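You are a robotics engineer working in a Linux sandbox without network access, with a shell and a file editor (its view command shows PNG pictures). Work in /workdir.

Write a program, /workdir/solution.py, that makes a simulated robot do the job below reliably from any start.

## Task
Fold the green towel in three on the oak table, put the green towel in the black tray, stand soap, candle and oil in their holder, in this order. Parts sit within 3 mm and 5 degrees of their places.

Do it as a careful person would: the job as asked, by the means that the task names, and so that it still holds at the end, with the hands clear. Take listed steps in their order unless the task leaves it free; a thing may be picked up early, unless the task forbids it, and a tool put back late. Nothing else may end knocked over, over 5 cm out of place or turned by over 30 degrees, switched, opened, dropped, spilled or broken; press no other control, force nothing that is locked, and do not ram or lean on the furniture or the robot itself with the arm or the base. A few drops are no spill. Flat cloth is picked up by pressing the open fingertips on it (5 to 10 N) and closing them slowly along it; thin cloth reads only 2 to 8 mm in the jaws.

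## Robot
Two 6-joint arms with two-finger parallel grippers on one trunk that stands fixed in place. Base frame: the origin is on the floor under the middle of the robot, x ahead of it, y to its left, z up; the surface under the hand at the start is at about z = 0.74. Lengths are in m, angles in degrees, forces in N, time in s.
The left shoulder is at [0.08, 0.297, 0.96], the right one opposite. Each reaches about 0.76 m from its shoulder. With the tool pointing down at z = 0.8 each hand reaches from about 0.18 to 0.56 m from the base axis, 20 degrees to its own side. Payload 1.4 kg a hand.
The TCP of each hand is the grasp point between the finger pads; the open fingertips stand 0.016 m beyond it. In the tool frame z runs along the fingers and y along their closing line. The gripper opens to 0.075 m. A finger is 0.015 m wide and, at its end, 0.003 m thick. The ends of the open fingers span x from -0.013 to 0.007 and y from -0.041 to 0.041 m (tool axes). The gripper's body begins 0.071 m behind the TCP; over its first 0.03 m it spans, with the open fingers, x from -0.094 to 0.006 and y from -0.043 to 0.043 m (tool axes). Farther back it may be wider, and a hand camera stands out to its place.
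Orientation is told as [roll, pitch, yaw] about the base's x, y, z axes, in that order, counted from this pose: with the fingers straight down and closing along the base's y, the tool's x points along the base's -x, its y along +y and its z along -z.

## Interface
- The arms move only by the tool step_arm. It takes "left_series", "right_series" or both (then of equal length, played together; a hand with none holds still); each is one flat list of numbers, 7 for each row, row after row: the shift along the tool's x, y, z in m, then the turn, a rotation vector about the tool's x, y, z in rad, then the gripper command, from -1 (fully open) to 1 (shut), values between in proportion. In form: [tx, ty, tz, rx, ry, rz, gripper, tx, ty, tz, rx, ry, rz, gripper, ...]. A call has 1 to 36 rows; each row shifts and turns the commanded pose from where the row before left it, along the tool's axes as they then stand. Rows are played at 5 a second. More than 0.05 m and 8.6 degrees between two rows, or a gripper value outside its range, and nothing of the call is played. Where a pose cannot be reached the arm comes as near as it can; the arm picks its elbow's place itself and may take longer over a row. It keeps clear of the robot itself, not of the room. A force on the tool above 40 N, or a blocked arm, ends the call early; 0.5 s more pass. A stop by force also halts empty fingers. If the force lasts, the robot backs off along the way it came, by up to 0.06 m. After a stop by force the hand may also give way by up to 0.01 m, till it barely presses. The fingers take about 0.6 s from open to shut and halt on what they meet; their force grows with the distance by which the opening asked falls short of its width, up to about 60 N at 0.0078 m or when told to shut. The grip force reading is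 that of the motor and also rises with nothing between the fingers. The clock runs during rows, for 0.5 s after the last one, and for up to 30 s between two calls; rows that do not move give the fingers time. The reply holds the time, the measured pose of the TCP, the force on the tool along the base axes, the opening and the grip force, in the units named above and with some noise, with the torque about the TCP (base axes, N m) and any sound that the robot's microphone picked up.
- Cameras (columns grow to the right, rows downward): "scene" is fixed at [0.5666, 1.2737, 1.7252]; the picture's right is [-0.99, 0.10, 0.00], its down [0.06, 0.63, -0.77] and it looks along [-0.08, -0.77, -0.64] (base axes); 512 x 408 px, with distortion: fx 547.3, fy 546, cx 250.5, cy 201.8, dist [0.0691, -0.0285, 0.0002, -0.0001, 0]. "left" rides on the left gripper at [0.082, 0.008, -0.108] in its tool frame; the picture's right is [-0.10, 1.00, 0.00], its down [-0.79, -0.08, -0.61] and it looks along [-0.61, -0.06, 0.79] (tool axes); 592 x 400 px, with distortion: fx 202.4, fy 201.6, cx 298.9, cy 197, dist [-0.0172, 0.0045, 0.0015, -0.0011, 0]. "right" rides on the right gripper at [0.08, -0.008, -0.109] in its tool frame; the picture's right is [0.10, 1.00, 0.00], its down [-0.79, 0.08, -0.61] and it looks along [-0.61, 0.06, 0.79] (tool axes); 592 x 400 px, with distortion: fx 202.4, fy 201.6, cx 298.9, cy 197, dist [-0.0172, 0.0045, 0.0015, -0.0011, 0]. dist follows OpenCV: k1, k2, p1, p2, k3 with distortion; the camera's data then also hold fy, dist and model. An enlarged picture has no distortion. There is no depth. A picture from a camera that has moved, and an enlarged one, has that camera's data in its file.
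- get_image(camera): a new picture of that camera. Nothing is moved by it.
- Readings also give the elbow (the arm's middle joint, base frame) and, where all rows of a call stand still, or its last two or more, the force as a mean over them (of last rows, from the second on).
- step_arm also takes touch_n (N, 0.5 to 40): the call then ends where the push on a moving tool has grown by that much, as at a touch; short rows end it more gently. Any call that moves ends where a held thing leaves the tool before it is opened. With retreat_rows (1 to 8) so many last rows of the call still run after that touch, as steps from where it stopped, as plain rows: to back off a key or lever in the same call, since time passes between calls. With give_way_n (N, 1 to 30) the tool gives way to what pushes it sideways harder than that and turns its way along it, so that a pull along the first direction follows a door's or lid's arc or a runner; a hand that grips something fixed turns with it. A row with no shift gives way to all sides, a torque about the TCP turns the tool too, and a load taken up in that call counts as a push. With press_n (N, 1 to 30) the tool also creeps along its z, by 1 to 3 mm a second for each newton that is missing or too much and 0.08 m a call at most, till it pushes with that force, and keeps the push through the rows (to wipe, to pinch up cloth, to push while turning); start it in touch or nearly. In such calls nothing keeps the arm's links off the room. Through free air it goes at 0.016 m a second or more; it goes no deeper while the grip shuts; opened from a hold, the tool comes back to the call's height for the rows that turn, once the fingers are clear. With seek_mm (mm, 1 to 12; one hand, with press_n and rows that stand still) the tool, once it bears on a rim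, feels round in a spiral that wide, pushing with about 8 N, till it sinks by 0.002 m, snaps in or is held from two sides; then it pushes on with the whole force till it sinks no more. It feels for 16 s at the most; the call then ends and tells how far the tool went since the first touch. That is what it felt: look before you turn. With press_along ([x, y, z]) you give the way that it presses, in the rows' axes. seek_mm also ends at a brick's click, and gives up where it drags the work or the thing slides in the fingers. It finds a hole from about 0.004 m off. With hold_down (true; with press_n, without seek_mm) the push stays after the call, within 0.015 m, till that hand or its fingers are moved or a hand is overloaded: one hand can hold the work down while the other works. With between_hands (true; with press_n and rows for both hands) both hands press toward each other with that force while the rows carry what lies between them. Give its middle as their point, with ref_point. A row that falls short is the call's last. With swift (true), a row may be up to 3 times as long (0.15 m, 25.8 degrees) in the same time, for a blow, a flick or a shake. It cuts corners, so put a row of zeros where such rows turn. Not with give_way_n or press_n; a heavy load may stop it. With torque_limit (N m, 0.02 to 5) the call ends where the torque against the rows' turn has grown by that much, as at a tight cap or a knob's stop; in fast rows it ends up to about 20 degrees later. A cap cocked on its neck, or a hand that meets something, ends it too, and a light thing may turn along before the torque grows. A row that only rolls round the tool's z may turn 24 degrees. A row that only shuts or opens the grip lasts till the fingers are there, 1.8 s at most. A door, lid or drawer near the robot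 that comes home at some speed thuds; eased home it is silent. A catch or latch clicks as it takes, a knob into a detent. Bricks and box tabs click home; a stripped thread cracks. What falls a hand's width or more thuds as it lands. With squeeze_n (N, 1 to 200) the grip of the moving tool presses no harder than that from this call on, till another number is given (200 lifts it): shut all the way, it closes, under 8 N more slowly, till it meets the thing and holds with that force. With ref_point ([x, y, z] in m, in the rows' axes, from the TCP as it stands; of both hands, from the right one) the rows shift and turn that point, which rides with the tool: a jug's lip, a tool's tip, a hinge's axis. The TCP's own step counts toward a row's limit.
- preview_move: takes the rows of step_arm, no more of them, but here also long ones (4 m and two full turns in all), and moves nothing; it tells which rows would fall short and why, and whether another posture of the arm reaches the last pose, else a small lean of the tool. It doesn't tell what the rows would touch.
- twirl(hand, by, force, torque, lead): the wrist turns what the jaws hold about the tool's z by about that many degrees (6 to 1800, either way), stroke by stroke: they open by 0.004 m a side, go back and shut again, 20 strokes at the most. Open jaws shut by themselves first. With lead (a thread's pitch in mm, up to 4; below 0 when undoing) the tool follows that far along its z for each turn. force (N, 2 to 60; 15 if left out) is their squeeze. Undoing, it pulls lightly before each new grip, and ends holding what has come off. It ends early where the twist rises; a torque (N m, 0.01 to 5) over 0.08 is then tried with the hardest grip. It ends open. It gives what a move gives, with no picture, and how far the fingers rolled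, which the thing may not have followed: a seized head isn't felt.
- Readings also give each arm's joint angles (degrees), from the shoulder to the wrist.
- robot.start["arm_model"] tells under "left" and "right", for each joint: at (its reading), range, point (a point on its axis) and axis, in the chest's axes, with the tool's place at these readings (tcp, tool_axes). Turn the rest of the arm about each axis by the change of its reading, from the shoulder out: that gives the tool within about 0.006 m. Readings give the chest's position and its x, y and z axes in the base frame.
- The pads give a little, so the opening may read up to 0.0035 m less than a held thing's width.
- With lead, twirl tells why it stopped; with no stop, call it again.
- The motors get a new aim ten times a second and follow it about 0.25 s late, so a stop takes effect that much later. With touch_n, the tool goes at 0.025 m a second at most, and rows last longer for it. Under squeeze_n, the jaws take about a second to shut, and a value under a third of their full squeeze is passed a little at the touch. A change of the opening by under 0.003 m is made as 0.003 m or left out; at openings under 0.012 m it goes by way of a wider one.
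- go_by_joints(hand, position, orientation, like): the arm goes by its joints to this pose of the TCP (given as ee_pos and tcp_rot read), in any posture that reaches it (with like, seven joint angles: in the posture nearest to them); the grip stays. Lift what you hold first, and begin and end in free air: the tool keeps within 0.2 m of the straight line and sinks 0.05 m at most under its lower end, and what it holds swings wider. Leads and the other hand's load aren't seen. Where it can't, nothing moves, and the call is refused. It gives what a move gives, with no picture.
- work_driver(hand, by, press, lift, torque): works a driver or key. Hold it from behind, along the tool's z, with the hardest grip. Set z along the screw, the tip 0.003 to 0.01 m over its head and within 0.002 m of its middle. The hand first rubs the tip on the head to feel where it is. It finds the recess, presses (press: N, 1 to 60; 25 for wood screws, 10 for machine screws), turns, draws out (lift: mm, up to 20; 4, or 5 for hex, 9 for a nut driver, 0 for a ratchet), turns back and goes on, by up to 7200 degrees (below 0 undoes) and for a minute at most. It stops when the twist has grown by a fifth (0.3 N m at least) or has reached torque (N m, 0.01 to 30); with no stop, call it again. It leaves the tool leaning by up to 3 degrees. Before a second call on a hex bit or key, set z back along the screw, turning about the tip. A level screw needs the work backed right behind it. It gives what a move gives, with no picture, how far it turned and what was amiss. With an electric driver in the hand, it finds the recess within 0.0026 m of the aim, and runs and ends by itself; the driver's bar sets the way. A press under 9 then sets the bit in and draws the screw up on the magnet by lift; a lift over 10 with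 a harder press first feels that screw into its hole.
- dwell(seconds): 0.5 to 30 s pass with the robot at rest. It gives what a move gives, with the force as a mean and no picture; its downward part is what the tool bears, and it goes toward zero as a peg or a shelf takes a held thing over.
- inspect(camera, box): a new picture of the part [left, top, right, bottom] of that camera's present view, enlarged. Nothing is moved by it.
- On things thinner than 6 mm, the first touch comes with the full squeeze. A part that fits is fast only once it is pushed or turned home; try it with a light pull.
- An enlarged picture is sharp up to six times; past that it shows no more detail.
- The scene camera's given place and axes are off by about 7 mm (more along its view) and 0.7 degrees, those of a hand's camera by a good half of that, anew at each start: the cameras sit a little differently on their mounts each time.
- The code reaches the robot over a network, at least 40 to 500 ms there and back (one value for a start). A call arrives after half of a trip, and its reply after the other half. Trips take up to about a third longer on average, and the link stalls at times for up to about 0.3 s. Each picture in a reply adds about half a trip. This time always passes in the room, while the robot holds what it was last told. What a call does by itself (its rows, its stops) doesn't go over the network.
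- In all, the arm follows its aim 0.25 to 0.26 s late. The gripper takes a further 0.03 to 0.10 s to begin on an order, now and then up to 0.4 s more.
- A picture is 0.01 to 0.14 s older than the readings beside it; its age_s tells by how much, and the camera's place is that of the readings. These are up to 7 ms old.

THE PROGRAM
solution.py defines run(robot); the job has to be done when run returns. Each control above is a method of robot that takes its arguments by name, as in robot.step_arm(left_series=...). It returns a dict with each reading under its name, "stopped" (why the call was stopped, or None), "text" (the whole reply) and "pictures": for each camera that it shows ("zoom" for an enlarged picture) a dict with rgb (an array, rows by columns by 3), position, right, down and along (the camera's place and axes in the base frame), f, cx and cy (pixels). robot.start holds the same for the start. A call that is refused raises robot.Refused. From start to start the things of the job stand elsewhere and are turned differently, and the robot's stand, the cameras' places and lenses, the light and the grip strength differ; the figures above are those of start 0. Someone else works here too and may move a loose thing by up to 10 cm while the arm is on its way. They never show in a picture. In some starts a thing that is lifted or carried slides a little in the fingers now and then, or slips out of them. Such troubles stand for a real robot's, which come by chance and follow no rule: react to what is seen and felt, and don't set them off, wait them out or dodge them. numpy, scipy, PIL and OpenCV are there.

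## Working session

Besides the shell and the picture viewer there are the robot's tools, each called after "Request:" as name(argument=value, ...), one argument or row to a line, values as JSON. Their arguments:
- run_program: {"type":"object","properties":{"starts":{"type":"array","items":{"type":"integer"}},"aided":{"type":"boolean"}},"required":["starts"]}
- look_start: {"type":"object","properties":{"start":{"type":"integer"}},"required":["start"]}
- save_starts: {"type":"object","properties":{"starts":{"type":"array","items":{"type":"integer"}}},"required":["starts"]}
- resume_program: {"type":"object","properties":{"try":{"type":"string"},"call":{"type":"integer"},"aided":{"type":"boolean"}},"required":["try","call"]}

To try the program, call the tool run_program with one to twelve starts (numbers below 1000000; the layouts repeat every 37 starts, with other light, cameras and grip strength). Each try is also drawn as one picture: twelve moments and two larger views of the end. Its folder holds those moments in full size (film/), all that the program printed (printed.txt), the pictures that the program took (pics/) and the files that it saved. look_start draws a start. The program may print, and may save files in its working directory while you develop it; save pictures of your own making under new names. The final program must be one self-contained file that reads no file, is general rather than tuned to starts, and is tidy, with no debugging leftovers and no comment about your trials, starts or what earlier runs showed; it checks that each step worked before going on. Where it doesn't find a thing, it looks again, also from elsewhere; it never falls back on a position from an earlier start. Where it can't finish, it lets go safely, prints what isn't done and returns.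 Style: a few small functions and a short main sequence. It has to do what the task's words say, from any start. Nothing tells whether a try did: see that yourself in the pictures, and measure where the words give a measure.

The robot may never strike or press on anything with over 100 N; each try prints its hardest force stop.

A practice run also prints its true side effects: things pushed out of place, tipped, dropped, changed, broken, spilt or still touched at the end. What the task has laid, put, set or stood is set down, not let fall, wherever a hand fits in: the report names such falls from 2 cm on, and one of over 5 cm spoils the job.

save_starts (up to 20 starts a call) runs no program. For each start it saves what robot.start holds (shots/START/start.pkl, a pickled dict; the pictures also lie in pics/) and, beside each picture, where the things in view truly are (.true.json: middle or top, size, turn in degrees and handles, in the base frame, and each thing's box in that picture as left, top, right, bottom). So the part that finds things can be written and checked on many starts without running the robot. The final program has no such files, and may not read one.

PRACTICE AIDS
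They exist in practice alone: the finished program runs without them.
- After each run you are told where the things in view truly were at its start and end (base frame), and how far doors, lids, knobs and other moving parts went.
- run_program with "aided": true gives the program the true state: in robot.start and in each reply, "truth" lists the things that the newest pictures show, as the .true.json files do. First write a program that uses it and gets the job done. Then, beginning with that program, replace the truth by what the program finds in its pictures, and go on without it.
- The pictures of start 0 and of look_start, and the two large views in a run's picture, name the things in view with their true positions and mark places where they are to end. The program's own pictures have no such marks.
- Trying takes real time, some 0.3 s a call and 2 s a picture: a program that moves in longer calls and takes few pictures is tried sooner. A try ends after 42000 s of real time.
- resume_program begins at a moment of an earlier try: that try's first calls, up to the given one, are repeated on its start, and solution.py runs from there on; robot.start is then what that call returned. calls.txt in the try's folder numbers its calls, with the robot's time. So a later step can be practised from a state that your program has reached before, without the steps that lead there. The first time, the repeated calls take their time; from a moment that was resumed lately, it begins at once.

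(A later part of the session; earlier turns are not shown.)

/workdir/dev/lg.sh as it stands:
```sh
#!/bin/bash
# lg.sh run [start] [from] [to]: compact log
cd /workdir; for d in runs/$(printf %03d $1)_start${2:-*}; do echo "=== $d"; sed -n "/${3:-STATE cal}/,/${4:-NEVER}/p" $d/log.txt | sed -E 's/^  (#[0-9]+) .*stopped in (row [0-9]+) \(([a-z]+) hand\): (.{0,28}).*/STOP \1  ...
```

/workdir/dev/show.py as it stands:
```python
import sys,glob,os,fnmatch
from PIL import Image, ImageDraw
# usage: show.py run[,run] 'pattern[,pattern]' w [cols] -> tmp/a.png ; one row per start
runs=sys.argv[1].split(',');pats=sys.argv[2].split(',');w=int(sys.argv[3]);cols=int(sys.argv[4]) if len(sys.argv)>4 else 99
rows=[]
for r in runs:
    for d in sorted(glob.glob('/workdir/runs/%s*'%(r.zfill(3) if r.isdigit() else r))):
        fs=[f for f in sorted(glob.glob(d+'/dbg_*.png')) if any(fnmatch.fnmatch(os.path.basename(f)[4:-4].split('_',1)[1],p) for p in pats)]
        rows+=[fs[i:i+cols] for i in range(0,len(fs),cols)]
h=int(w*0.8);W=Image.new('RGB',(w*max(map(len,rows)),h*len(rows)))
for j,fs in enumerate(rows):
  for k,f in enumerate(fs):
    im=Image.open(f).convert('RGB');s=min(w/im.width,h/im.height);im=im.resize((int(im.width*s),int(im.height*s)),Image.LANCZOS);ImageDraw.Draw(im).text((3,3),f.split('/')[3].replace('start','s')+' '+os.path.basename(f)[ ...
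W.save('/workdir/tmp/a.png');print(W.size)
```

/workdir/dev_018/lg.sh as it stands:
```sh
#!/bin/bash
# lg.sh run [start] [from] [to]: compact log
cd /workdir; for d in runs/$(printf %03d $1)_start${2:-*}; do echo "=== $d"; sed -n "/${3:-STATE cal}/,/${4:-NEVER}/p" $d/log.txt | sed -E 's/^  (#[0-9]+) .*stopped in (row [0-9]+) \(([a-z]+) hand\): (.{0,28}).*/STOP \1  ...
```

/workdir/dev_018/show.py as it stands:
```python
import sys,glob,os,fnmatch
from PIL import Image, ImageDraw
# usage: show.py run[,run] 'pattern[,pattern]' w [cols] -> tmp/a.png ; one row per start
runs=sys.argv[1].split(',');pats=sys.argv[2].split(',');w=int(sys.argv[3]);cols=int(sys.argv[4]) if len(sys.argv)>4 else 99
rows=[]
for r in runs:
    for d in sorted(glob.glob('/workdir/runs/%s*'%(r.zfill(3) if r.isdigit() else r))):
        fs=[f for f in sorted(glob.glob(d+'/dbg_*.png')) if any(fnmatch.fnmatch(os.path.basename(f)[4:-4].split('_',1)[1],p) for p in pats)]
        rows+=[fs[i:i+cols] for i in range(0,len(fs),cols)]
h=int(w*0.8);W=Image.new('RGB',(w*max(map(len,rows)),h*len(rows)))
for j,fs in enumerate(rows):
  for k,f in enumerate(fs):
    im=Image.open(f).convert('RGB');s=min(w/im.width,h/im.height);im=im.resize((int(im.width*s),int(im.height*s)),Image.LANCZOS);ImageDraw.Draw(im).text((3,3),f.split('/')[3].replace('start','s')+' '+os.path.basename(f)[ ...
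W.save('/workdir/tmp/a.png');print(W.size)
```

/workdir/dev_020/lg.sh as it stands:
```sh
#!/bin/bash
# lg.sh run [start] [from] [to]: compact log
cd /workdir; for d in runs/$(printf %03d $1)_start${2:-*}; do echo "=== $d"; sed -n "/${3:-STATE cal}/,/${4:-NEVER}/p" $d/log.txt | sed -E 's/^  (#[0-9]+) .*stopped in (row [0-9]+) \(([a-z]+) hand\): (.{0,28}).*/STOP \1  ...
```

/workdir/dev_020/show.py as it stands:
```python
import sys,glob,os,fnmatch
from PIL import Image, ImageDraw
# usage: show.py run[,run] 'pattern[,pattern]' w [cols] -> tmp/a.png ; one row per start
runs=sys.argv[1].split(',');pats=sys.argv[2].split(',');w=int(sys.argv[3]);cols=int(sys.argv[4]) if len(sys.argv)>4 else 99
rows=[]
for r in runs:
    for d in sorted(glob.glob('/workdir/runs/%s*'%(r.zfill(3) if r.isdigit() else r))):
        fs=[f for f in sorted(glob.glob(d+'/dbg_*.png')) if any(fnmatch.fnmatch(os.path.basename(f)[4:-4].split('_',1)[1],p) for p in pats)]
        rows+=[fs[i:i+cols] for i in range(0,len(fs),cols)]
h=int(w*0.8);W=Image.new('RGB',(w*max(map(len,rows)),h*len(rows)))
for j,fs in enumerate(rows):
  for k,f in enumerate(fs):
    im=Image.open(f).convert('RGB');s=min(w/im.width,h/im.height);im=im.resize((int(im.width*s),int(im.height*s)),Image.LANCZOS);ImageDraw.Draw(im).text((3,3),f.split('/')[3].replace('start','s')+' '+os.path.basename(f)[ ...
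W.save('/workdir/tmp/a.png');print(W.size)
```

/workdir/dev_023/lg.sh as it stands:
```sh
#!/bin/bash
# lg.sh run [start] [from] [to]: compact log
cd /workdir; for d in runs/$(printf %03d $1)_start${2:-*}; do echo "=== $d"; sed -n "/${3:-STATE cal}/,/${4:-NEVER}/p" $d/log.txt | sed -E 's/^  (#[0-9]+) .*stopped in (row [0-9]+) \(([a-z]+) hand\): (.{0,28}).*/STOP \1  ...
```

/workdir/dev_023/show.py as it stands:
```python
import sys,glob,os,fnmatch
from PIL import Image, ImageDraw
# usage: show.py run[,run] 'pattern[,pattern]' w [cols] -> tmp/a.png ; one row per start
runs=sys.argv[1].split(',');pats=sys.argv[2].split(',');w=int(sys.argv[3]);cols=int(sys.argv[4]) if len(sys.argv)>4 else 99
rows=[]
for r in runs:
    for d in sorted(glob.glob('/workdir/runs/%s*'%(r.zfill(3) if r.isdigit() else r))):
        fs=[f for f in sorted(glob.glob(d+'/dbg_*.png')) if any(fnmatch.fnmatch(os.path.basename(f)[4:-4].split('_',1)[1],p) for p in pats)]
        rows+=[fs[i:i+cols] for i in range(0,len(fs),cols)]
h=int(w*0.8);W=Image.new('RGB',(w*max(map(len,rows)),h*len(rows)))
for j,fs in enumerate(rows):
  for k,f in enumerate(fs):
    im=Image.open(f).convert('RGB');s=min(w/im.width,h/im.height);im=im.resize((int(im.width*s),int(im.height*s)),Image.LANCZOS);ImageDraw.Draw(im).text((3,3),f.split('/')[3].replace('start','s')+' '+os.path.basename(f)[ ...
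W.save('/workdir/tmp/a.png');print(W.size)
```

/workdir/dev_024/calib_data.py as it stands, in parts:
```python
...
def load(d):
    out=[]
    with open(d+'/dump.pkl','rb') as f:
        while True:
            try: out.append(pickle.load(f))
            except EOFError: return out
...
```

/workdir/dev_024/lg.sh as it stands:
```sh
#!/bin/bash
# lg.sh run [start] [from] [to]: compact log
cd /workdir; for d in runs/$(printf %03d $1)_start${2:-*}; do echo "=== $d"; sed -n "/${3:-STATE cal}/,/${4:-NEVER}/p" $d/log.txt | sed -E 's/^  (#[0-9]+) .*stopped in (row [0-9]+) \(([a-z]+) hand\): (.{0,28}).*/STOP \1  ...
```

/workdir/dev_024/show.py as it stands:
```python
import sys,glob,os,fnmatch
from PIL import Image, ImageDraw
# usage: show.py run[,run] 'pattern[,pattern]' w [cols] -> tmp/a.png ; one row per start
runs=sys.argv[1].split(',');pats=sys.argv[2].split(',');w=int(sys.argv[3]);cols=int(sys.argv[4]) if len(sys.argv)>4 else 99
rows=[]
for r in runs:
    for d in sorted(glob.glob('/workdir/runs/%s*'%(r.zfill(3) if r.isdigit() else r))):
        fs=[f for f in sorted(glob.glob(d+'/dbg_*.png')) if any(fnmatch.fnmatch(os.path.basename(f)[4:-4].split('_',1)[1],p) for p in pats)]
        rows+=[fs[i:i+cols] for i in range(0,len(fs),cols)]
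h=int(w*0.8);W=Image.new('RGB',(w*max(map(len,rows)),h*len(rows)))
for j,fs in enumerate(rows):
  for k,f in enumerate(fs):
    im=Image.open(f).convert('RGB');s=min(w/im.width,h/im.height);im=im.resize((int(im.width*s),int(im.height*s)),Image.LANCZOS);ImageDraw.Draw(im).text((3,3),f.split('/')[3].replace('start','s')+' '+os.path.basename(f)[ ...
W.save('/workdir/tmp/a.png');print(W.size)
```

Request:
run_program(
  starts=[3,12,15,19,24,26,29,36],
  aided=true,
)

```text
start 3: the program ran to its end; ended at 352 s after 197 calls; force stops 0; side effects: none; picture: runs/024_start3/film.png
truly, at the start (base frame, m): green towel middle [0.495, 0.007, 0.765], its own corners [[0.396, 0.096, 0.749], [0.494, 0.068, 0.743], [0.59, -0.105, 0.757], [0.513, 0.061, 0.745]], 22% lying open; oak table top [0.585, -0.03, 0.74], turned 90.0 degrees; guest tray top [0.56, -0.461, 0.745], turned -98.0 degrees; stone holder middle [0.607, 0.215, 0.755], turned 162.0 degrees; guest soap middle [0.36, 0.471, 0.77], turned -100.0 degrees; votive candle middle [0.47, 0.422, 0.767], turned 140.0 degrees; bath oil middle [0.326, 0.18, 0.782], turned 167.0 degrees
truly, at the end (base frame, m): green towel middle [0.363, 0.022, 0.764], its own corners [[0.308, -0.075, 0.743], [0.436, 0.01, 0.743], [0.415, 0.132, 0.743], [0.472, 0.05, 0.748]], 22% lying open; oak table top [0.585, -0.03, 0.74], turned 90.0 degrees; guest tray top [0.56, -0.461, 0.745], turned -98.0 degrees; stone holder middle [0.607, 0.215, 0.755], turned 162.0 degrees; guest soap middle [0.36, 0.471, 0.77], turned -100.0 degrees; votive candle middle [0.47, 0.422, 0.767], turned 140.0 degrees; bath oil middle [0.334, 0.182, 0.782], turned 162.0 degrees

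start 12: the program ran to its end; ended at 547 s after 266 calls; force stops 0; side effects: none; picture: runs/024_start12/film.png
truly, at the start (base frame, m): green towel middle [0.524, -0.047, 0.769], its own corners [[0.459, 0.063, 0.743], [0.543, -0.007, 0.743], [0.587, -0.179, 0.743], [0.603, -0.001, 0.744]], 19% lying open; oak table top [0.535, -0.08, 0.74], turned 90.0 degrees; guest tray top [0.466, -0.406, 0.745], turned -83.0 degrees; stone holder middle [0.476, 0.332, 0.755], turned -138.0 degrees; guest soap middle [0.291, 0.345, 0.77], turned 80.0 degrees; votive candle middle [0.333, 0.243, 0.767], turned -171.0 degrees; bath oil middle [0.349, 0.348, 0.782], turned 150.0 degrees
truly, at the end (base frame, m): green towel middle [0.508, -0.205, 0.75], its own corners [[0.604, -0.462, 0.755], [0.34, -0.363, 0.746], [0.535, 0.081, 0.743], [0.448, -0.075, 0.744]], 60% lying open; oak table top [0.535, -0.08, 0.74], turned 90.0 degrees; guest tray top [0.547, -0.451, 0.745], turned -17.0 degrees; stone holder middle [0.476, 0.332, 0.755], turned -138.0 degrees; guest soap middle [0.291, 0.345, 0.77], turned 80.0 degrees; votive candle middle [0.333, 0.243, 0.767], turned -171.0 degrees; bath oil middle [0.349, 0.348, 0.782], turned 150.0 degrees

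start 15: the program ran to its end; ended at 885 s after 507 calls; force stops 0; side effects: none; picture: runs/024_start15/film.png
truly, at the start (base frame, m): green towel middle [0.486, 0.015, 0.765], its own corners [[0.394, 0.092, 0.747], [0.473, 0.072, 0.743], [0.604, -0.083, 0.746], [0.472, 0.066, 0.748]], 20% lying open; oak table top [0.585, -0.03, 0.74], turned 90.0 degrees; guest tray top [0.518, -0.371, 0.745], turned -89.0 degrees; stone holder middle [0.476, 0.241, 0.755], turned -175.0 degrees; guest soap middle [0.312, 0.435, 0.77], turned 80.0 degrees; votive candle middle [0.431, 0.357, 0.767], turned 164.0 degrees; bath oil middle [0.523, 0.363, 0.782], turned -167.0 degrees
truly, at the end (base frame, m): green towel middle [0.45, -0.046, 0.766], its own corners [[0.434, -0.093, 0.743], [0.434, 0.004, 0.743], [0.506, -0.016, 0.791], [0.331, -0.019, 0.753]], 19% lying open; oak table top [0.585, -0.03, 0.74], turned 90.0 degrees; guest tray top [0.518, -0.371, 0.745], turned -89.0 degrees; stone holder middle [0.476, 0.241, 0.755], turned -175.0 degrees; guest soap middle [0.312, 0.435, 0.77], turned 80.0 degrees; votive candle middle [0.431, 0.357, 0.767], turned 164.0 degrees; bath oil middle [0.523, 0.363, 0.782], turned -167.0 degrees

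start 19: the program ran to its end; ended at 384 s after 203 calls; force stops 0; side effects: none; picture: runs/024_start19/film.png
truly, at the start (base frame, m): green towel middle [0.542, 0.024, 0.771], its own corners [[0.433, 0.098, 0.744], [0.535, 0.091, 0.743], [0.67, -0.049, 0.743], [0.543, 0.086, 0.761]], 18% lying open; oak table top [0.535, 0.02, 0.74], turned 90.0 degrees; guest tray top [0.411, -0.373, 0.745], turned -69.0 degrees; stone holder middle [0.498, 0.36, 0.755], turned 26.0 degrees; guest soap middle [0.306, 0.487, 0.77], turned 32.0 degrees; votive candle middle [0.403, 0.526, 0.767], turned 161.0 degrees; bath oil middle [0.297, 0.278, 0.782], turned 68.0 degrees
truly, at the end (base frame, m): green towel middle [0.415, -0.367, 0.754], its own corners [[0.26, -0.372, 0.754], [0.514, -0.249, 0.754], [0.559, -0.384, 0.748], [0.304, -0.482, 0.748]], 36% lying open; oak table top [0.535, 0.02, 0.74], turned 90.0 degrees; guest tray top [0.411, -0.373, 0.745], turned -69.0 degrees; stone holder middle [0.498, 0.36, 0.755], turned 26.0 degrees; guest soap middle [0.306, 0.487, 0.77], turned 32.0 degrees; votive candle middle [0.403, 0.526, 0.767], turned 161.0 degrees; bath oil middle [0.297, 0.278, 0.782], turned 68.0 degrees

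start 24: the program ran to its end; ended at 548 s after 299 calls; force stops 0; side effects: none; picture: runs/024_start24/film.png
truly, at the start (base frame, m): green towel middle [0.46, 0.047, 0.766], its own corners [[0.345, 0.109, 0.748], [0.44, 0.112, 0.743], [0.586, -0.03, 0.743], [0.456, 0.113, 0.747]], 20% lying open; oak table top [0.485, 0.07, 0.74], turned 90.0 degrees; guest tray top [0.352, -0.344, 0.745], turned -95.0 degrees; stone holder middle [0.45, 0.545, 0.755], turned 66.0 degrees; guest soap middle [0.367, 0.377, 0.77], turned -162.0 degrees; votive candle middle [0.289, 0.521, 0.767], turned 123.0 degrees; bath oil middle [0.2, 0.476, 0.782], turned 176.0 degrees; black tray middle [0.352, -0.344, 0.751], turned -95.0 degrees
truly, at the end (base frame, m): green towel middle [0.462, -0.023, 0.765], its own corners [[0.313, -0.018, 0.747], [0.412, -0.086, 0.743], [0.544, -0.108, 0.743], [0.471, -0.01, 0.742]], 23% lying open; oak table top [0.485, 0.07, 0.74], turned 90.0 degrees; guest tray top [0.352, -0.344, 0.745], turned -95.0 degrees; stone holder middle [0.45, 0.545, 0.755], turned 66.0 degrees; guest soap middle [0.367, 0.377, 0.77], turned -162.0 degrees; votive candle middle [0.289, 0.521, 0.767], turned 123.0 degrees; bath oil middle [0.2, 0.476, 0.782], turned 176.0 degrees

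start 26: the program ran to its end; ended at 499 s after 274 calls; force stops 0; side effects: none; picture: runs/024_start26/film.png
truly, at the start (base frame, m): green towel middle [0.476, -0.023, 0.763], its own corners [[0.377, 0.067, 0.749], [0.475, 0.031, 0.744], [0.567, -0.144, 0.743], [0.505, 0.032, 0.743]], 25% lying open; oak table top [0.485, -0.03, 0.74], turned 90.0 degrees; guest tray top [0.454, -0.39, 0.745], turned -109.0 degrees; stone holder middle [0.53, 0.456, 0.755], turned 40.0 degrees; guest soap middle [0.304, 0.257, 0.77], turned 95.0 degrees; votive candle middle [0.456, 0.267, 0.767], turned 12.0 degrees; bath oil middle [0.391, 0.318, 0.782], turned 170.0 degrees; black pebble middle [0.309, 0.831, 0.748], turned -93.0 degrees
truly, at the end (base frame, m): green towel middle [0.512, -0.399, 0.762], its own corners [[0.436, -0.441, 0.748], [0.595, -0.445, 0.748], [0.603, -0.296, 0.743], [0.473, -0.35, 0.748]], 34% lying open; oak table top [0.485, -0.03, 0.74], turned 90.0 degrees; guest tray top [0.454, -0.39, 0.745], turned -109.0 degrees; stone holder middle [0.53, 0.456, 0.755], turned 40.0 degrees; guest soap middle [0.304, 0.257, 0.77], turned 95.0 degrees; votive candle middle [0.456, 0.267, 0.767], turned 12.0 degrees; bath oil middle [0.391, 0.318, 0.782], turned 170.0 degrees

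start 29: the program ran to its end; ended at 498 s after 247 calls; force stops 0; side effects: none; picture: runs/024_start29/film.png
truly, at the start (base frame, m): green towel middle [0.433, 0.174, 0.769], its own corners [[0.34, 0.258, 0.748], [0.43, 0.236, 0.743], [0.551, 0.085, 0.743], [0.46, 0.244, 0.743]], 18% lying open; oak table top [0.485, 0.17, 0.74], turned 90.0 degrees; guest tray top [0.375, -0.187, 0.745], turned -68.0 degrees; stone holder middle [0.33, 0.415, 0.755], turned -9.0 degrees; guest soap middle [0.407, 0.639, 0.77], turned -24.0 degrees; votive candle middle [0.483, 0.529, 0.767], turned 58.0 degrees; bath oil middle [0.52, 0.645, 0.782], turned 152.0 degrees; black tray middle [0.375, -0.187, 0.751], turned -68.0 degrees
truly, at the end (base frame, m): green towel middle [0.373, -0.163, 0.757], its own corners [[0.225, -0.166, 0.754], [0.487, -0.059, 0.757], [0.528, -0.14, 0.749], [0.326, -0.182, 0.748]], 34% lying open; oak table top [0.485, 0.17, 0.74], turned 90.0 degrees; guest tray top [0.375, -0.187, 0.745], turned -68.0 degrees; stone holder middle [0.33, 0.415, 0.755], turned -9.0 degrees; guest soap middle [0.407, 0.639, 0.77], turned -24.0 degrees; votive candle middle [0.483, 0.529, 0.767], turned 58.0 degrees; bath oil middle [0.52, 0.645, 0.782], turned 152.0 degrees

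start 36: the program ran to its end; ended at 404 s after 212 calls; force stops 0; side effects: guest towel on the floor; picture: runs/024_start36/film.png
truly, at the start (base frame, m): green towel middle [0.54, 0.005, 0.768], its own corners [[0.471, 0.111, 0.746], [0.547, 0.068, 0.743], [0.608, -0.124, 0.744], [0.574, 0.048, 0.743]], 19% lying open; oak table top [0.535, 0.02, 0.74], turned 90.0 degrees; guest tray top [0.506, -0.349, 0.745], turned -85.0 degrees; stone holder middle [0.546, 0.203, 0.755], turned 82.0 degrees; guest soap middle [0.393, 0.326, 0.77], turned 94.0 degrees; votive candle middle [0.452, 0.396, 0.767], turned 136.0 degrees; bath oil middle [0.634, 0.384, 0.782], turned -65.0 degrees; black pebble middle [0.359, 0.881, 0.748], turned -93.0 degrees; red pebble middle [0.445, 0.889, 0.749], turned -95.0 degrees; black tray middle [0.506, -0.349, 0.751], turned -85.0 degrees
truly, at the end (base frame, m): green towel middle [-0.146, 0.577, 0.47], its own corners [[-0.175, 0.578, 0.349], [-0.166, 0.509, 0.247], [-0.283, 0.589, 0.441], [-0.186, 0.545, 0.702]], 16% lying open; oak table top [0.535, 0.02, 0.74], turned 90.0 degrees; guest tray top [0.506, -0.349, 0.745], turned -85.0 degrees; stone holder middle [0.546, 0.203, 0.755], turned 82.0 degrees; guest soap middle [0.393, 0.326, 0.77], turned 94.0 degrees; votive candle middle [0.452, 0.396, 0.767], turned 136.0 degrees; bath oil middle [0.634, 0.384, 0.782], turned -65.0 degrees
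```

```bash
cd /workdir; X='^aim' dev/lg.sh 24
```

```text
=== runs/024_start12
LANE [.33 -.05] 0;PINCH r 0 6.9 tilt 4 twist -15 r:c2@46;TIP .539 [52. 36. 42.] [-2. 2.];GRASP 3.3;SPAN .537 l:c0@30 r:c2@35;PINCH r 0 3.9 tilt 12 twist -15 l:c0@35 r:c1@17;STRETCH [.149 .167 .185 .198 .212 .219];HANG [[124 79 29] [209 -169 95] [146 116 481] [131 -107 484]];NEAR .255 .24 [[18 120 3] [0 -136 3] [115 75 3] [248 -104 3]];STOP #126 row 13 left the held thing left the tool;PEG [3.0 3.6] .14 tilt [24 24] l:c3@72 r:c1@64;STRETCH [.138 .156 .163];HANG [[146 123 59] [107 -147 62] [106 141 465] [95 -117 461]];NEAR .28 .282 [[-22 149 3] [-28 -136 3] [147 131 3] [153 -167 3]];PEG [4.2 4.2] .232 tilt [9 8] l:c0@38 r:c1@35;HANG [[339 137 25] [335 -161 27] [308 147 447] [307 -147 445]];FAR .292 [-.146 .146 -.15 .144] [[286 138 3] [285 -159 3] [-27 150 15] [-28 -138 17]];STOP #165 row 13 right the held thing left the tool;PEG [5.7 5.7] .244 tilt [11 8] l:c0@131 r:c1@138;HANG [[208 171 54] [192 -125 34] [219 145 217] [212 -151 215]];FIRST .295 [.18 .029] [[167 176 3] [188 -121 3] [36 148 52] [31 -147 49]];PACK [.303 .172] .96 ([[148 0 3] [-148 0 3] [-157 131 9] [142 144 9]] .36 .784);END 6.0;TRAY [.313 .234] .72 .024 ([[38 0 8] [-38 0 8] [-69 116 8] [62 172 25]] .39 .791) [-3. 61.];FAILED the towel does not lie folded in the tray ['do_towel'];PINCH r 0 9.3 tilt 28 twist 30 r:c0@52;TIP .499 [34. 30. 16.] [-. -68.];GRASP 2.7;SPAN .483 l:c2@15 r:c0@54;PINCH r 0 .0 tilt 16 twist 0 l:c2@17;PINCH r 1 3.6 tilt 24 twist 0 l:c2@19 r:c3@28;STOP #260 row 3 left the arm was blocked (arm nea;FAILED a move was stopped: stopped in row 3 (left hand): the arm was blocked (arm near the other arm); the commanded pose is now the measured one ['do_towel' 'fold_towel;FAILED persist it failed too often ['persist'];
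=== runs/024_start15
LANE [.35 -.02] 0;PINCH r 0 4.6 tilt 24 twist 30 r:c2@13;TIP .443 [70. 44. 54.] [11. 17.];TIP .47 [52. 76. 60.] [-13. -1.];GRASP .0;TIP .447 [66. 46. 52.] [4. 29.];GRASP 3.7;SPAN .457 l:c0@60 r:c2@15;TIP .405 [58. 36. 54.] [-22. -20.];GRASP .0;TIP .396 [50. 16. 24.] [11. 14.];GRASP 4.1;SPAN .392 l:c0@62 r:c2@29;TIP .44 [64. 40. 40.] [-. -17.];TIP .432 [34. 52. 64.] [-7. -5.];GRASP .0;TIP .441 [68. 64. 46.] [-4. -14.];GRASP 3.9;SPAN .426 l:c0@61 r:c2@26;TIP .4 [52. 36. 36.] [19. -24.];GRASP 4.8;SPAN .396 l:c0@58 r:c2@34;TIP .456 [48. 60. 60.] [-4. -12.];TIP .462 [32. 32. 42.] [-8. 3.];GRASP 4.4;SPAN .447 l:c0@43 r:c2@32;FAILED no opposite corners of the towel were caught ['do_towel' 'fold_towel' 'spread_out' 'take_short_edge' 'take_diagonal'];PINCH r 0 6.2 tilt 0 twist 0 r:c2@38;TIP .466 [70. 90. 86.] [27. 4.];TIP .472 [86. 70. 76.] [23. -27.];TIP .469 [76. 84. 88.] [33. -18.];GRASP 4.8;SPAN .453 l:c3@54 r:c0@38;TIP .338 [30. 34. 12.] [65. 104.];GRASP 2.8;SPAN .329 l:c3@46 r:c0@37;TIP .441 [58. 36. 48.] [8. -26.];GRASP .0;TIP .467 [52. 42. 66.] [14. -43.];GRASP 3.9;SPAN .452 l:c3@41 r:c1@43;TIP .41 [34. 22. 16.] [72. 104.];GRASP 6.9;SPAN .401 l:c3@42 r:c1@43;TIP .442 [66. 54. 40.] [5. .];GRASP 5.3;SPAN .449 l:c3@19 r:c1@46;FAILED no opposite corners of the towel were caught ['do_towel' 'fold_towel' 'spread_out' 'take_short_edge' 'take_diagonal'];FAILED persist it failed too often ['persist'];
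=== runs/024_start19
LANE [.33 .] 0;PINCH r 0 2.5 tilt 20 twist -60 r:c0@20;TIP .566 [48. 32. 22.] [-. 5.];GRASP 3.4;SPAN .552 l:c2@26 r:c0@22;STOP #104 row 12 right the held thing left the tool;PINCH r 0 3.4 tilt 0 twist -15 l:c2@29 r:c3@31;STRETCH [.2 .219 .235 .244];HANG [[46 34 135] [168 -81 52] [107 134 501] [141 -135 487]];NEAR .29 .276 [[177 74 3] [169 -60 3] [12 144 3] [12 -151 4]];PEG [4.3 4.0] .176 tilt [16 16] l:c2@66 r:c3@61;STRETCH [.172 .179];HANG [[99 170 87] [143 -86 46] [113 143 478] [102 -119 458]];NEAR .223 .286 [[127 113 3] [125 -86 3] [18 149 4] [-15 -132 3]];PEG [7.1 4.0] .238 tilt [8 8] l:c2@33 r:c3@27;HANG [[303 185 71] [335 -100 32] [296 148 474] [307 -134 442]];FAR .295 [-.146 .14 -.146 .134] [[210 185 3] [263 -109 3] [-13 139 23] [-39 -141 20]];STOP #164 row 11 left the held thing left the tool;PEG [4.3 5.3] .23 tilt [9 8] l:c2@66 r:c3@120;HANG [[204 177 64] [214 -116 32] [221 147 205] [228 -149 222]];FIRST .282 [.166 .03] [[141 179 16] [183 -112 3] [29 145 34] [31 -150 51]];PACK [.315 .198] .84 ([[147 0 3] [-147 0 3] [164 127 6] [-128 126 8]] .36 .773);END 12.4;TRAY [.307 .191] .92 -.011 ([[137 0 8] [-137 0 8] [-143 142 14] [138 118 14]] .36 .771) [-4. 6.];
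=== runs/024_start24
LANE [.33 -.03] 0;PINCH r 0 4.5 tilt 28 twist -60 r:c2@15;TIP .485 [20. 50. 68.] [3. 3.];GRASP 3.7;SPAN .465 l:c0@40 r:c2@15;TIP .454 [8. 30. 24.] [68. 114.];GRASP 2.1;SPAN .437 l:c0@35 r:c2@24;TIP .394 [46. 42. 64.] [12. -16.];TIP .394 [58. 58. 50.] [-19. 15.];GRASP 3.4;SPAN .384 l:c0@34 r:c2@32;TIP .443 [52. 48. 48.] [22. 50.];TIP .44 [46. 38. 52.] [-8. 15.];GRASP 4.3;SPAN .425 l:c0@34 r:c2@46;TIP .449 [64. 56. 64.] [-21. 23.];TIP .459 [38. 52. 58.] [-20. 13.];GRASP 3.2;SPAN .449 l:c0@29 r:c2@40;FAILED no opposite corners of the towel were caught ['do_towel' 'fold_towel' 'spread_out' 'take_short_edge' 'take_diagonal'];PINCH r 0 6.3 tilt 0 twist 0 r:c2@15;TIP .273 [52. 40. 40.] [-36. -28.];GRASP .8;OFF .066;OFF .062;FAILED a hand did not get where it was sent ['do_towel' 'fold_towel' 'spread_out' 'take_short_edge' 'take_diagonal' 'take_lowest' 'move'];FAILED persist it failed too often ['persist'];
=== runs/024_start26
LANE [.33 -.03] 0;PINCH r 0 4.6 tilt 0 twist 0 r:c2@30;TIP .533 [52. 46. 48.] [-7. 41.];TIP .539 [36. 56. 52.] [19. -2.];GRASP 3.1;SPAN .52 l:c0@54 r:c2@40;PINCH r 0 .0 tilt 8 twist -15 l:c0@64;PINCH r 1 4.8 tilt 12 twist -15 l:c0@64 r:c1@35;STRETCH [.189 .197];HANG [[188 -17 64] [112 -19 173] [86 127 500] [107 -117 502]];NEAR .202 .218 [[-30 117 3] [-5 -133 3] [222 22 3] [211 -34 3]];FAILED no short edge of the towel lies open ['do_towel' 'fold_towel' 'spread_out' 'peg_near_edge'];STOP #152 row 11 right the held thing left the tool;PINCH r 0 7.8 tilt 0 twist 0 r:c0@39;TIP .55 [60. 54. 32.] [-10. 6.];GRASP 3.4;SPAN .539 l:c2@27 r:c0@36;STOP #184 row 5 right the held thing left the tool;PINCH r 0 .0 tilt 0 twist -15 l:c2@34;PINCH r 1 4.0 tilt 0 twist 0 l:c2@32 r:c3@33;STRETCH [.197 .217 .229 .236];HANG [[70 163 131] [122 -111 61] [106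 126 501] [113 -132 497]];NEAR .291 .278 [[16 142 3] [180 -113 3] [248 175 6] [-4 -149 3]];PEG [5.2 3.8] .228 tilt [8 8] l:c2@43 r:c3@35;HANG [[287 133 28] [275 -154 43] [311 153 450] [306 -138 450]];FAR .294 [-.152 .142 -.154 .144] [[248 140 3] [244 -156 3] [-40 150 12] [-23 -146 20]];PEG [3.8 3.8] .248 tilt [8 8] l:c1@125 r:c3@114;HANG [[204 158 57] [212 -140 53] [215 155 204] [217 -143 198]];FIRST .296 [.145 -.003] [[148 148 6] [145 -149 3] [26 149 29] [19 -149 32]];PACK [.303 .169] .94 ([[149 0 3] [-149 0 3] [-149 125 8] [151 130 8]] .33 .769);END 5.8;TRAY [.311 .244] .66 .035 ([[111 0 3] [-111 0 8] [7 107 8] [-23 44 8]] .34 .791) [-10. 58.];FAILED the towel does not lie folded in the tray ['do_towel'];FAILED persist it failed too often ['persist'];
=== runs/024_start29
LANE [.32 .16] 0;PINCH r 0 4.6 tilt 36 twist -30 r:c2@30;TIP .477 [42. 22. 32.] [10. -9.];GRASP 3.4;SPAN .467 l:c0@45 r:c2@47;TIP .409 [40. 60. 76.] [8. 4.];OFF .045;OFF .04;FAILED a hand did not get where it was sent ['do_towel' 'fold_towel' 'spread_out' 'take_short_edge' 'take_diagonal' 'take_lowest' 'move'];PINCH r 0 3.2 tilt 28 twist 0 r:c0@39;TIP .529 [40. 66. 66.] [-1. 21.];GRASP 3.6;SPAN .519 l:c2@19 r:c0@36;PINCH r 0 4.2 tilt 12 twist 0 l:c2@29 r:c3@34;STRETCH [.202 .223 .235];HANG [[53 33 127] [191 -71 35] [117 128 493] [112 -134 485]];NEAR .284 .286 [[-10 134 3] [147 -71 3] [160 6 6] [-9 -148 3]];PEG [4.0 4.0] .236 tilt [8 22] l:c2@28 r:c3@34;HANG [[319 157 41] [339 -139 40] [314 144 454] [307 -144 447]];FAR .299 [-.146 .146 -.146 .144] [[251 162 3] [278 -135 4] [-29 146 14] [-31 -146 15]];PEG [3.9 3.9] .24 tilt [8 18] l:c2@117 r:c3@129;HANG [[223 153 34] [192 -142 35] [226 148 216] [216 -145 216]];FIRST .292 [.184 .004] [[180 153 3] [189 -142 3] [27 147 48] [40 -149 58]];PACK [.306 .175] .95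 ([[147 0 3] [-147 0 3] [147 137 9] [-151 142 10]] .35 .783);END 10.3;TRAY [.32 .174] .85 -.013 ([[103 0 8] [-103 0 9] [199 36 14] [-80 88 17]] .34 .789) [-23. 7.];
=== runs/024_start3
LANE [.33 -.09] 0;PINCH r 0 3.9 tilt 32 twist -15 r:c2@40;TIP .469 [66. 64. 48.] [5. 12.];TIP .468 [62. 70. 68.] [10. 15.];TIP .474 [74. 52. 28.] [2. 14.];GRASP 3.0;SPAN .456 l:c0@47 r:c2@38;TIP .455 [42. 72. 60.] [19. 62.];TIP .458 [56. 90. 80.] [29. 72.];GRASP 1.6;SPAN .46 l:c0@47 r:c2@58;FAILED no tip of the towel hangs from the hand ['do_towel' 'fold_towel' 'spread_out' 'take_short_edge' 'take_diagonal' 'take_lowest' 'lowest_tip'];PINCH r 0 .0 tilt 16 twist 15 ;PINCH r 1 .0 tilt 12 twist 15 ;PINCH r 2 .0 tilt 8 twist 15 ;FAILED the towel cannot be pinched ['do_towel' 'fold_towel' 'spread_out' 'take_short_edge' 'lift_heap' 'pinch_tip'];FAILED persist it failed too often ['persist'];
=== runs/024_start36
LANE [.33 -.06] 0;PINCH r 0 3.4 tilt 24 twist -30 r:c2@39;TIP .523 [60. 46. 24.] [. 9.];GRASP 4.2;SPAN .504 l:c0@37 r:c2@44;PINCH r 0 4.8 tilt 20 twist -30 l:c0@34 r:c1@16;STRETCH [.124 .141 .148];HANG [[159 70 118] [213 -86 109] [126 92 470] [141 -76 489]];NEAR .188 .18 [[3 94 3] [204 59 2] [293 -80 3] [-1 -97 3]];FAILED no short edge of the towel lies open ['do_towel' 'fold_towel' 'spread_out' 'peg_near_edge'];PINCH r 0 4.5 tilt 0 twist -15 r:c1@28;TIP .514 [48. 58. 48.] [-40. -12.];TIP .494 [66. 66. 78.] [-16. 66.];TIP .52 [34. 58. 52.] [-31. -38.];GRASP .0;TIP .517 [54. 72. 62.] [-35. 18.];GRASP .0;TIP .499 [66. 64. 72.] [-10. 64.];GRASP .0;FAILED the hanging tip of the towel cannot be caught ['do_towel' 'fold_towel' 'spread_out' 'take_short_edge' 'take_diagonal' 'take_lowest'];FAILED persist it failed too often ['persist'];
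```

```bash
cd /workdir; python dev/show.py 024_start15,024_start24 'over' 380 5
```

```text
(1900, 912)
```

View /workdir/tmp/a.png

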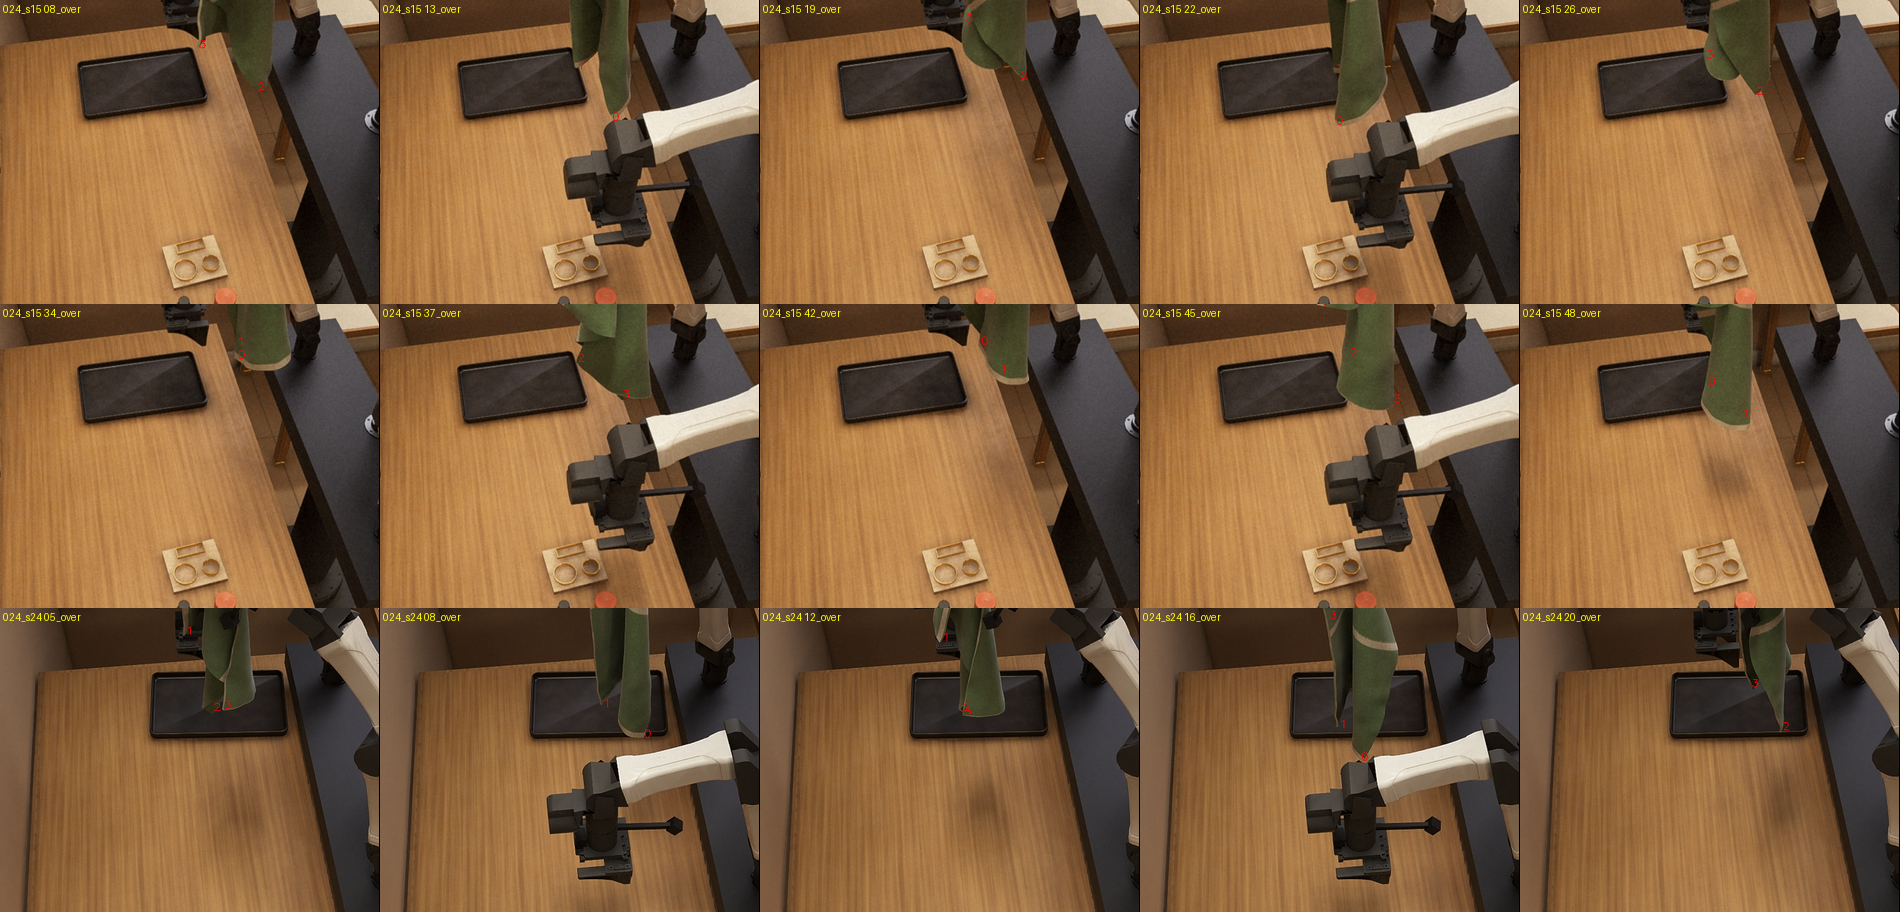

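```bash
cd /workdir; ls runs/024_start15/film runs/024_start15/pics | head -40; ls runs/024_start15/pics | wc -l; grep -h -E "^PINCH r 0|^LOW|^TIP|^SPAN|^HANG " runs/021_start*/log.txt | cut -c1-100 | head -60
```

```text
runs/024_start15/film:
00_0s.png
01_109s.png
02_202s.png
03_310s.png
04_421s.png
05_520s.png
06_636s.png
07_691s.png
08_746s.png
09_783s.png
10_832s.png
11_885s.png

runs/024_start15/pics:
000_left.json
000_left.png
000_right.json
000_right.png
000_scene.json
000_scene.png
002_scene.json
002_scene.png
003_zoom.json
003_zoom.png
004_zoom.json
004_zoom.png
005_zoom.json
005_zoom.png
006_zoom.json
006_zoom.png
007_zoom.json
007_zoom.png
008_zoom.json
008_zoom.png
011_left.json
011_left.png
013_left.json
013_left.png
016_left.json
470
PINCH r 0 12.5 tilt 0 twist 0
SPAN l 0.318 31.9 l:c2@26 r:c0@33
SPAN r 0.311 0.0 l:c3@10 r:c1@113
SPAN r 0.342 6.5 l:c3@12 r:c1@33
SPAN l 0.266 3.0 l:c3@55 r:c1@33
SPAN r 0.361 0.0 l:c3@61 r:c1@95
SPAN r 0.322 0.0 l:c2@56 r:c1@92
PINCH r 0 6.9 tilt 8 twist 0
SPAN l 0.503 3.3 l:c0@37 r:c2@35
HANG [[-26, 102, 29], [-5, -190, 42], [-40, 124, 452], [-29, -146, 452]]
HANG [[47, 84, 59], [20, -166, 93], [-62, 54, 388], [-56, -123, 419]]
HANG [[-69, 59, 7], [-42, -170, 37], [-47, 69, 379], [-35, -140, 450]]
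PINCH r 0 3.9 tilt 0 twist 0
SPAN l 0.453 0.0 l:c0@93 r:c2@31
SPAN l 0.462 2.7 l:c0@67 r:c2@32
SPAN r 0.405 3.6 l:c0@67 r:c2@74
SPAN l 0.336 0.0 l:c0@126 r:c2@74
SPAN l 0.332 0.0 l:c0@130 r:c2@72
SPAN l 0.379 0.0 l:c0@47 r:c2@75
SPAN l 0.345 0.0 l:c0@130 r:c2@72
SPAN l 0.325 4.5 l:c0@44 r:c2@72
PINCH r 0 9.9 tilt 0 twist 0
SPAN l 0.303 27.1 l:c2@25 r:c0@24
SPAN r 0.355 0.0 l:c2@34 r:c0@130
SPAN r 0.36 2.3 l:c2@51 r:c0@41
SPAN l 0.441 4.1 l:c2@39 r:c0@41
SPAN r 0.327 0.0 l:c2@38 r:c0@83
SPAN r 0.269 0.0 l:c2@36 r:c0@37
PINCH r 0 7.0 tilt 0 twist 0
SPAN l 0.498 3.1 l:c2@59 r:c0@43
HANG [[-27, 115, 32], [9, -167, 41], [-40, 132, 456], [-35, -137, 456]]
HANG [[-36, 105, 81], [-41, -183, 79], [-41, 82, 479], [-40, -170, 427]]
HANG [[212, 140, 34], [228, -151, 38], [207, 147, 457], [195, -143, 458]]
PINCH r 0 4.7 tilt 12 twist 0
SPAN l 0.508 3.4 l:c2@43 r:c0@33
HANG [[0, 63, 114], [1, -89, 37], [-75, 109, 466], [-44, -138, 437]]
HANG [[-2, 45, 3], [-35, -155, 34], [-64, 5, 367], [-30, -143, 457]]
HANG [[-36, 26, 7], [-61, -238, 94], [14, 68, 385], [-31, -110, 473]]
PINCH r 0 4.7 tilt 0 twist 0
SPAN l 0.472 5.6 l:c2@33 r:c0@28
HANG [[-15, -72, 55], [-37, -140, 181], [-73, 106, 458], [-49, -142, 424]]
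PINCH r 0 4.6 tilt 0 twist 0
SPAN l 0.514 3.9 l:c2@52 r:c0@38
HANG [[-8, 50, 19], [-26, -144, 31], [-73, 19, 377], [-43, -141, 453]]
PINCH r 0 0.0 tilt 0 twist 0
SPAN l 0.462 32.5 l:c3@38 r:c1@33
SPAN r 0.296 0.0 l:c3@31 r:c1@57
SPAN r 0.318 30.9 l:c3@27 r:c1@56
PINCH r 0 0.0 tilt 0 twist 0
SPAN l 0.348 8.0 l:c1@65 r:c3@104
SPAN r 0.406 0.0 l:c1@57 r:c3@169
SPAN r 0.402 28.1 l:c1@60 r:c3@29
PINCH r 0 3.9 tilt 0 twist 0
SPAN l 0.518 3.6 l:c2@62 r:c0@32
PINCH r 0 5.2 tilt 0 twist 0
SPAN l 0.354 4.7 l:c1@33 r:c2@17
SPAN r 0.375 0.0 l:c1@33 r:c3@134
SPAN r 0.384 0.0 l:c1@33 r:c3@116
SPAN r 0.376 0.0 l:c1@33 r:c3@144
SPAN r 0.378 0.0 l:c1@34 r:c3@130
```

View /workdir/runs/024_start24/film.png

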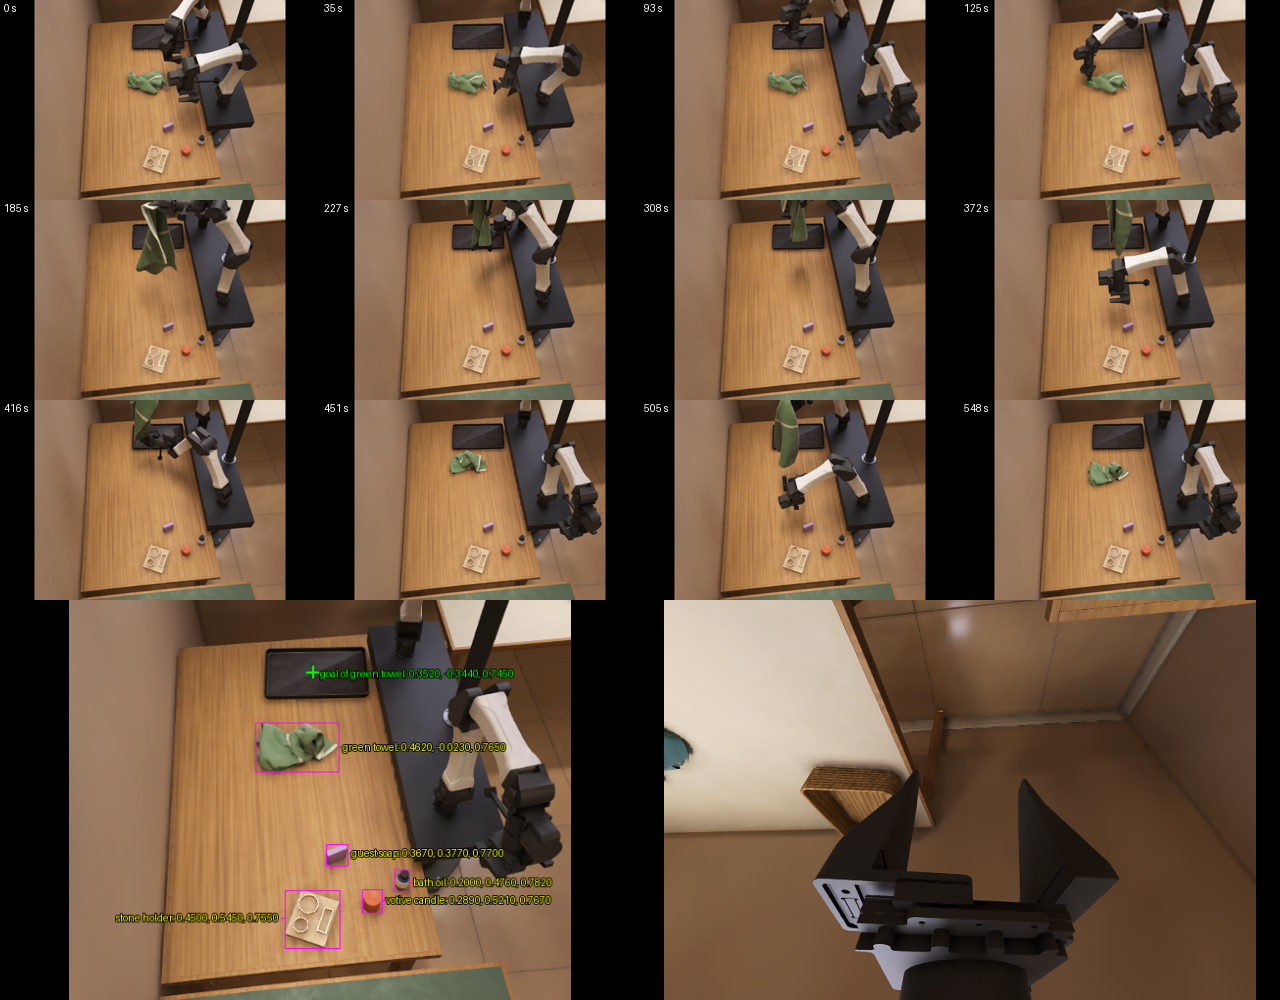

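```bash
cd /workdir; cat > dev/hangs.py <<'E'
import sys,glob,json,numpy as np
from PIL import Image, ImageDraw
rows=[]
for d in sys.argv[2:]:
    ims=[]
    for f in sorted(glob.glob(f'runs/{d}/pics/*.json')):
        if 'scene' in f or 'zoom' in f or 'true' in f: continue
        j=json.load(open(f))
        if j['along'][2]>0.4 and int(f.split('/')[-1][:3])>60:
            im=Image.open(f[:-4]+'png').convert('RGB').rotate(180).crop((196,0,396,340)); ImageDraw.Draw(im).text((2,2),d[-2:]+' '+f.split('/')[-1][:5],fill=(255,255,0)); ims.append(im)
    rows.append(ims[eval('np.s_[%s]'%sys.argv[1])])
W=Image.new('RGB',(200*max(map(len,rows)),340*len(rows)))
for j,r in enumerate(rows):
    for i,im in enumerate(r): W.paste(im,(200*i,340*j))
W.save('tmp/a.png'); print(W.size)
E
python dev/hangs.py :8 024_start24 024_start15 024_start19; cp runs/024_start24/film/04* tmp/b.png
```

```text
(1600, 1020)
```

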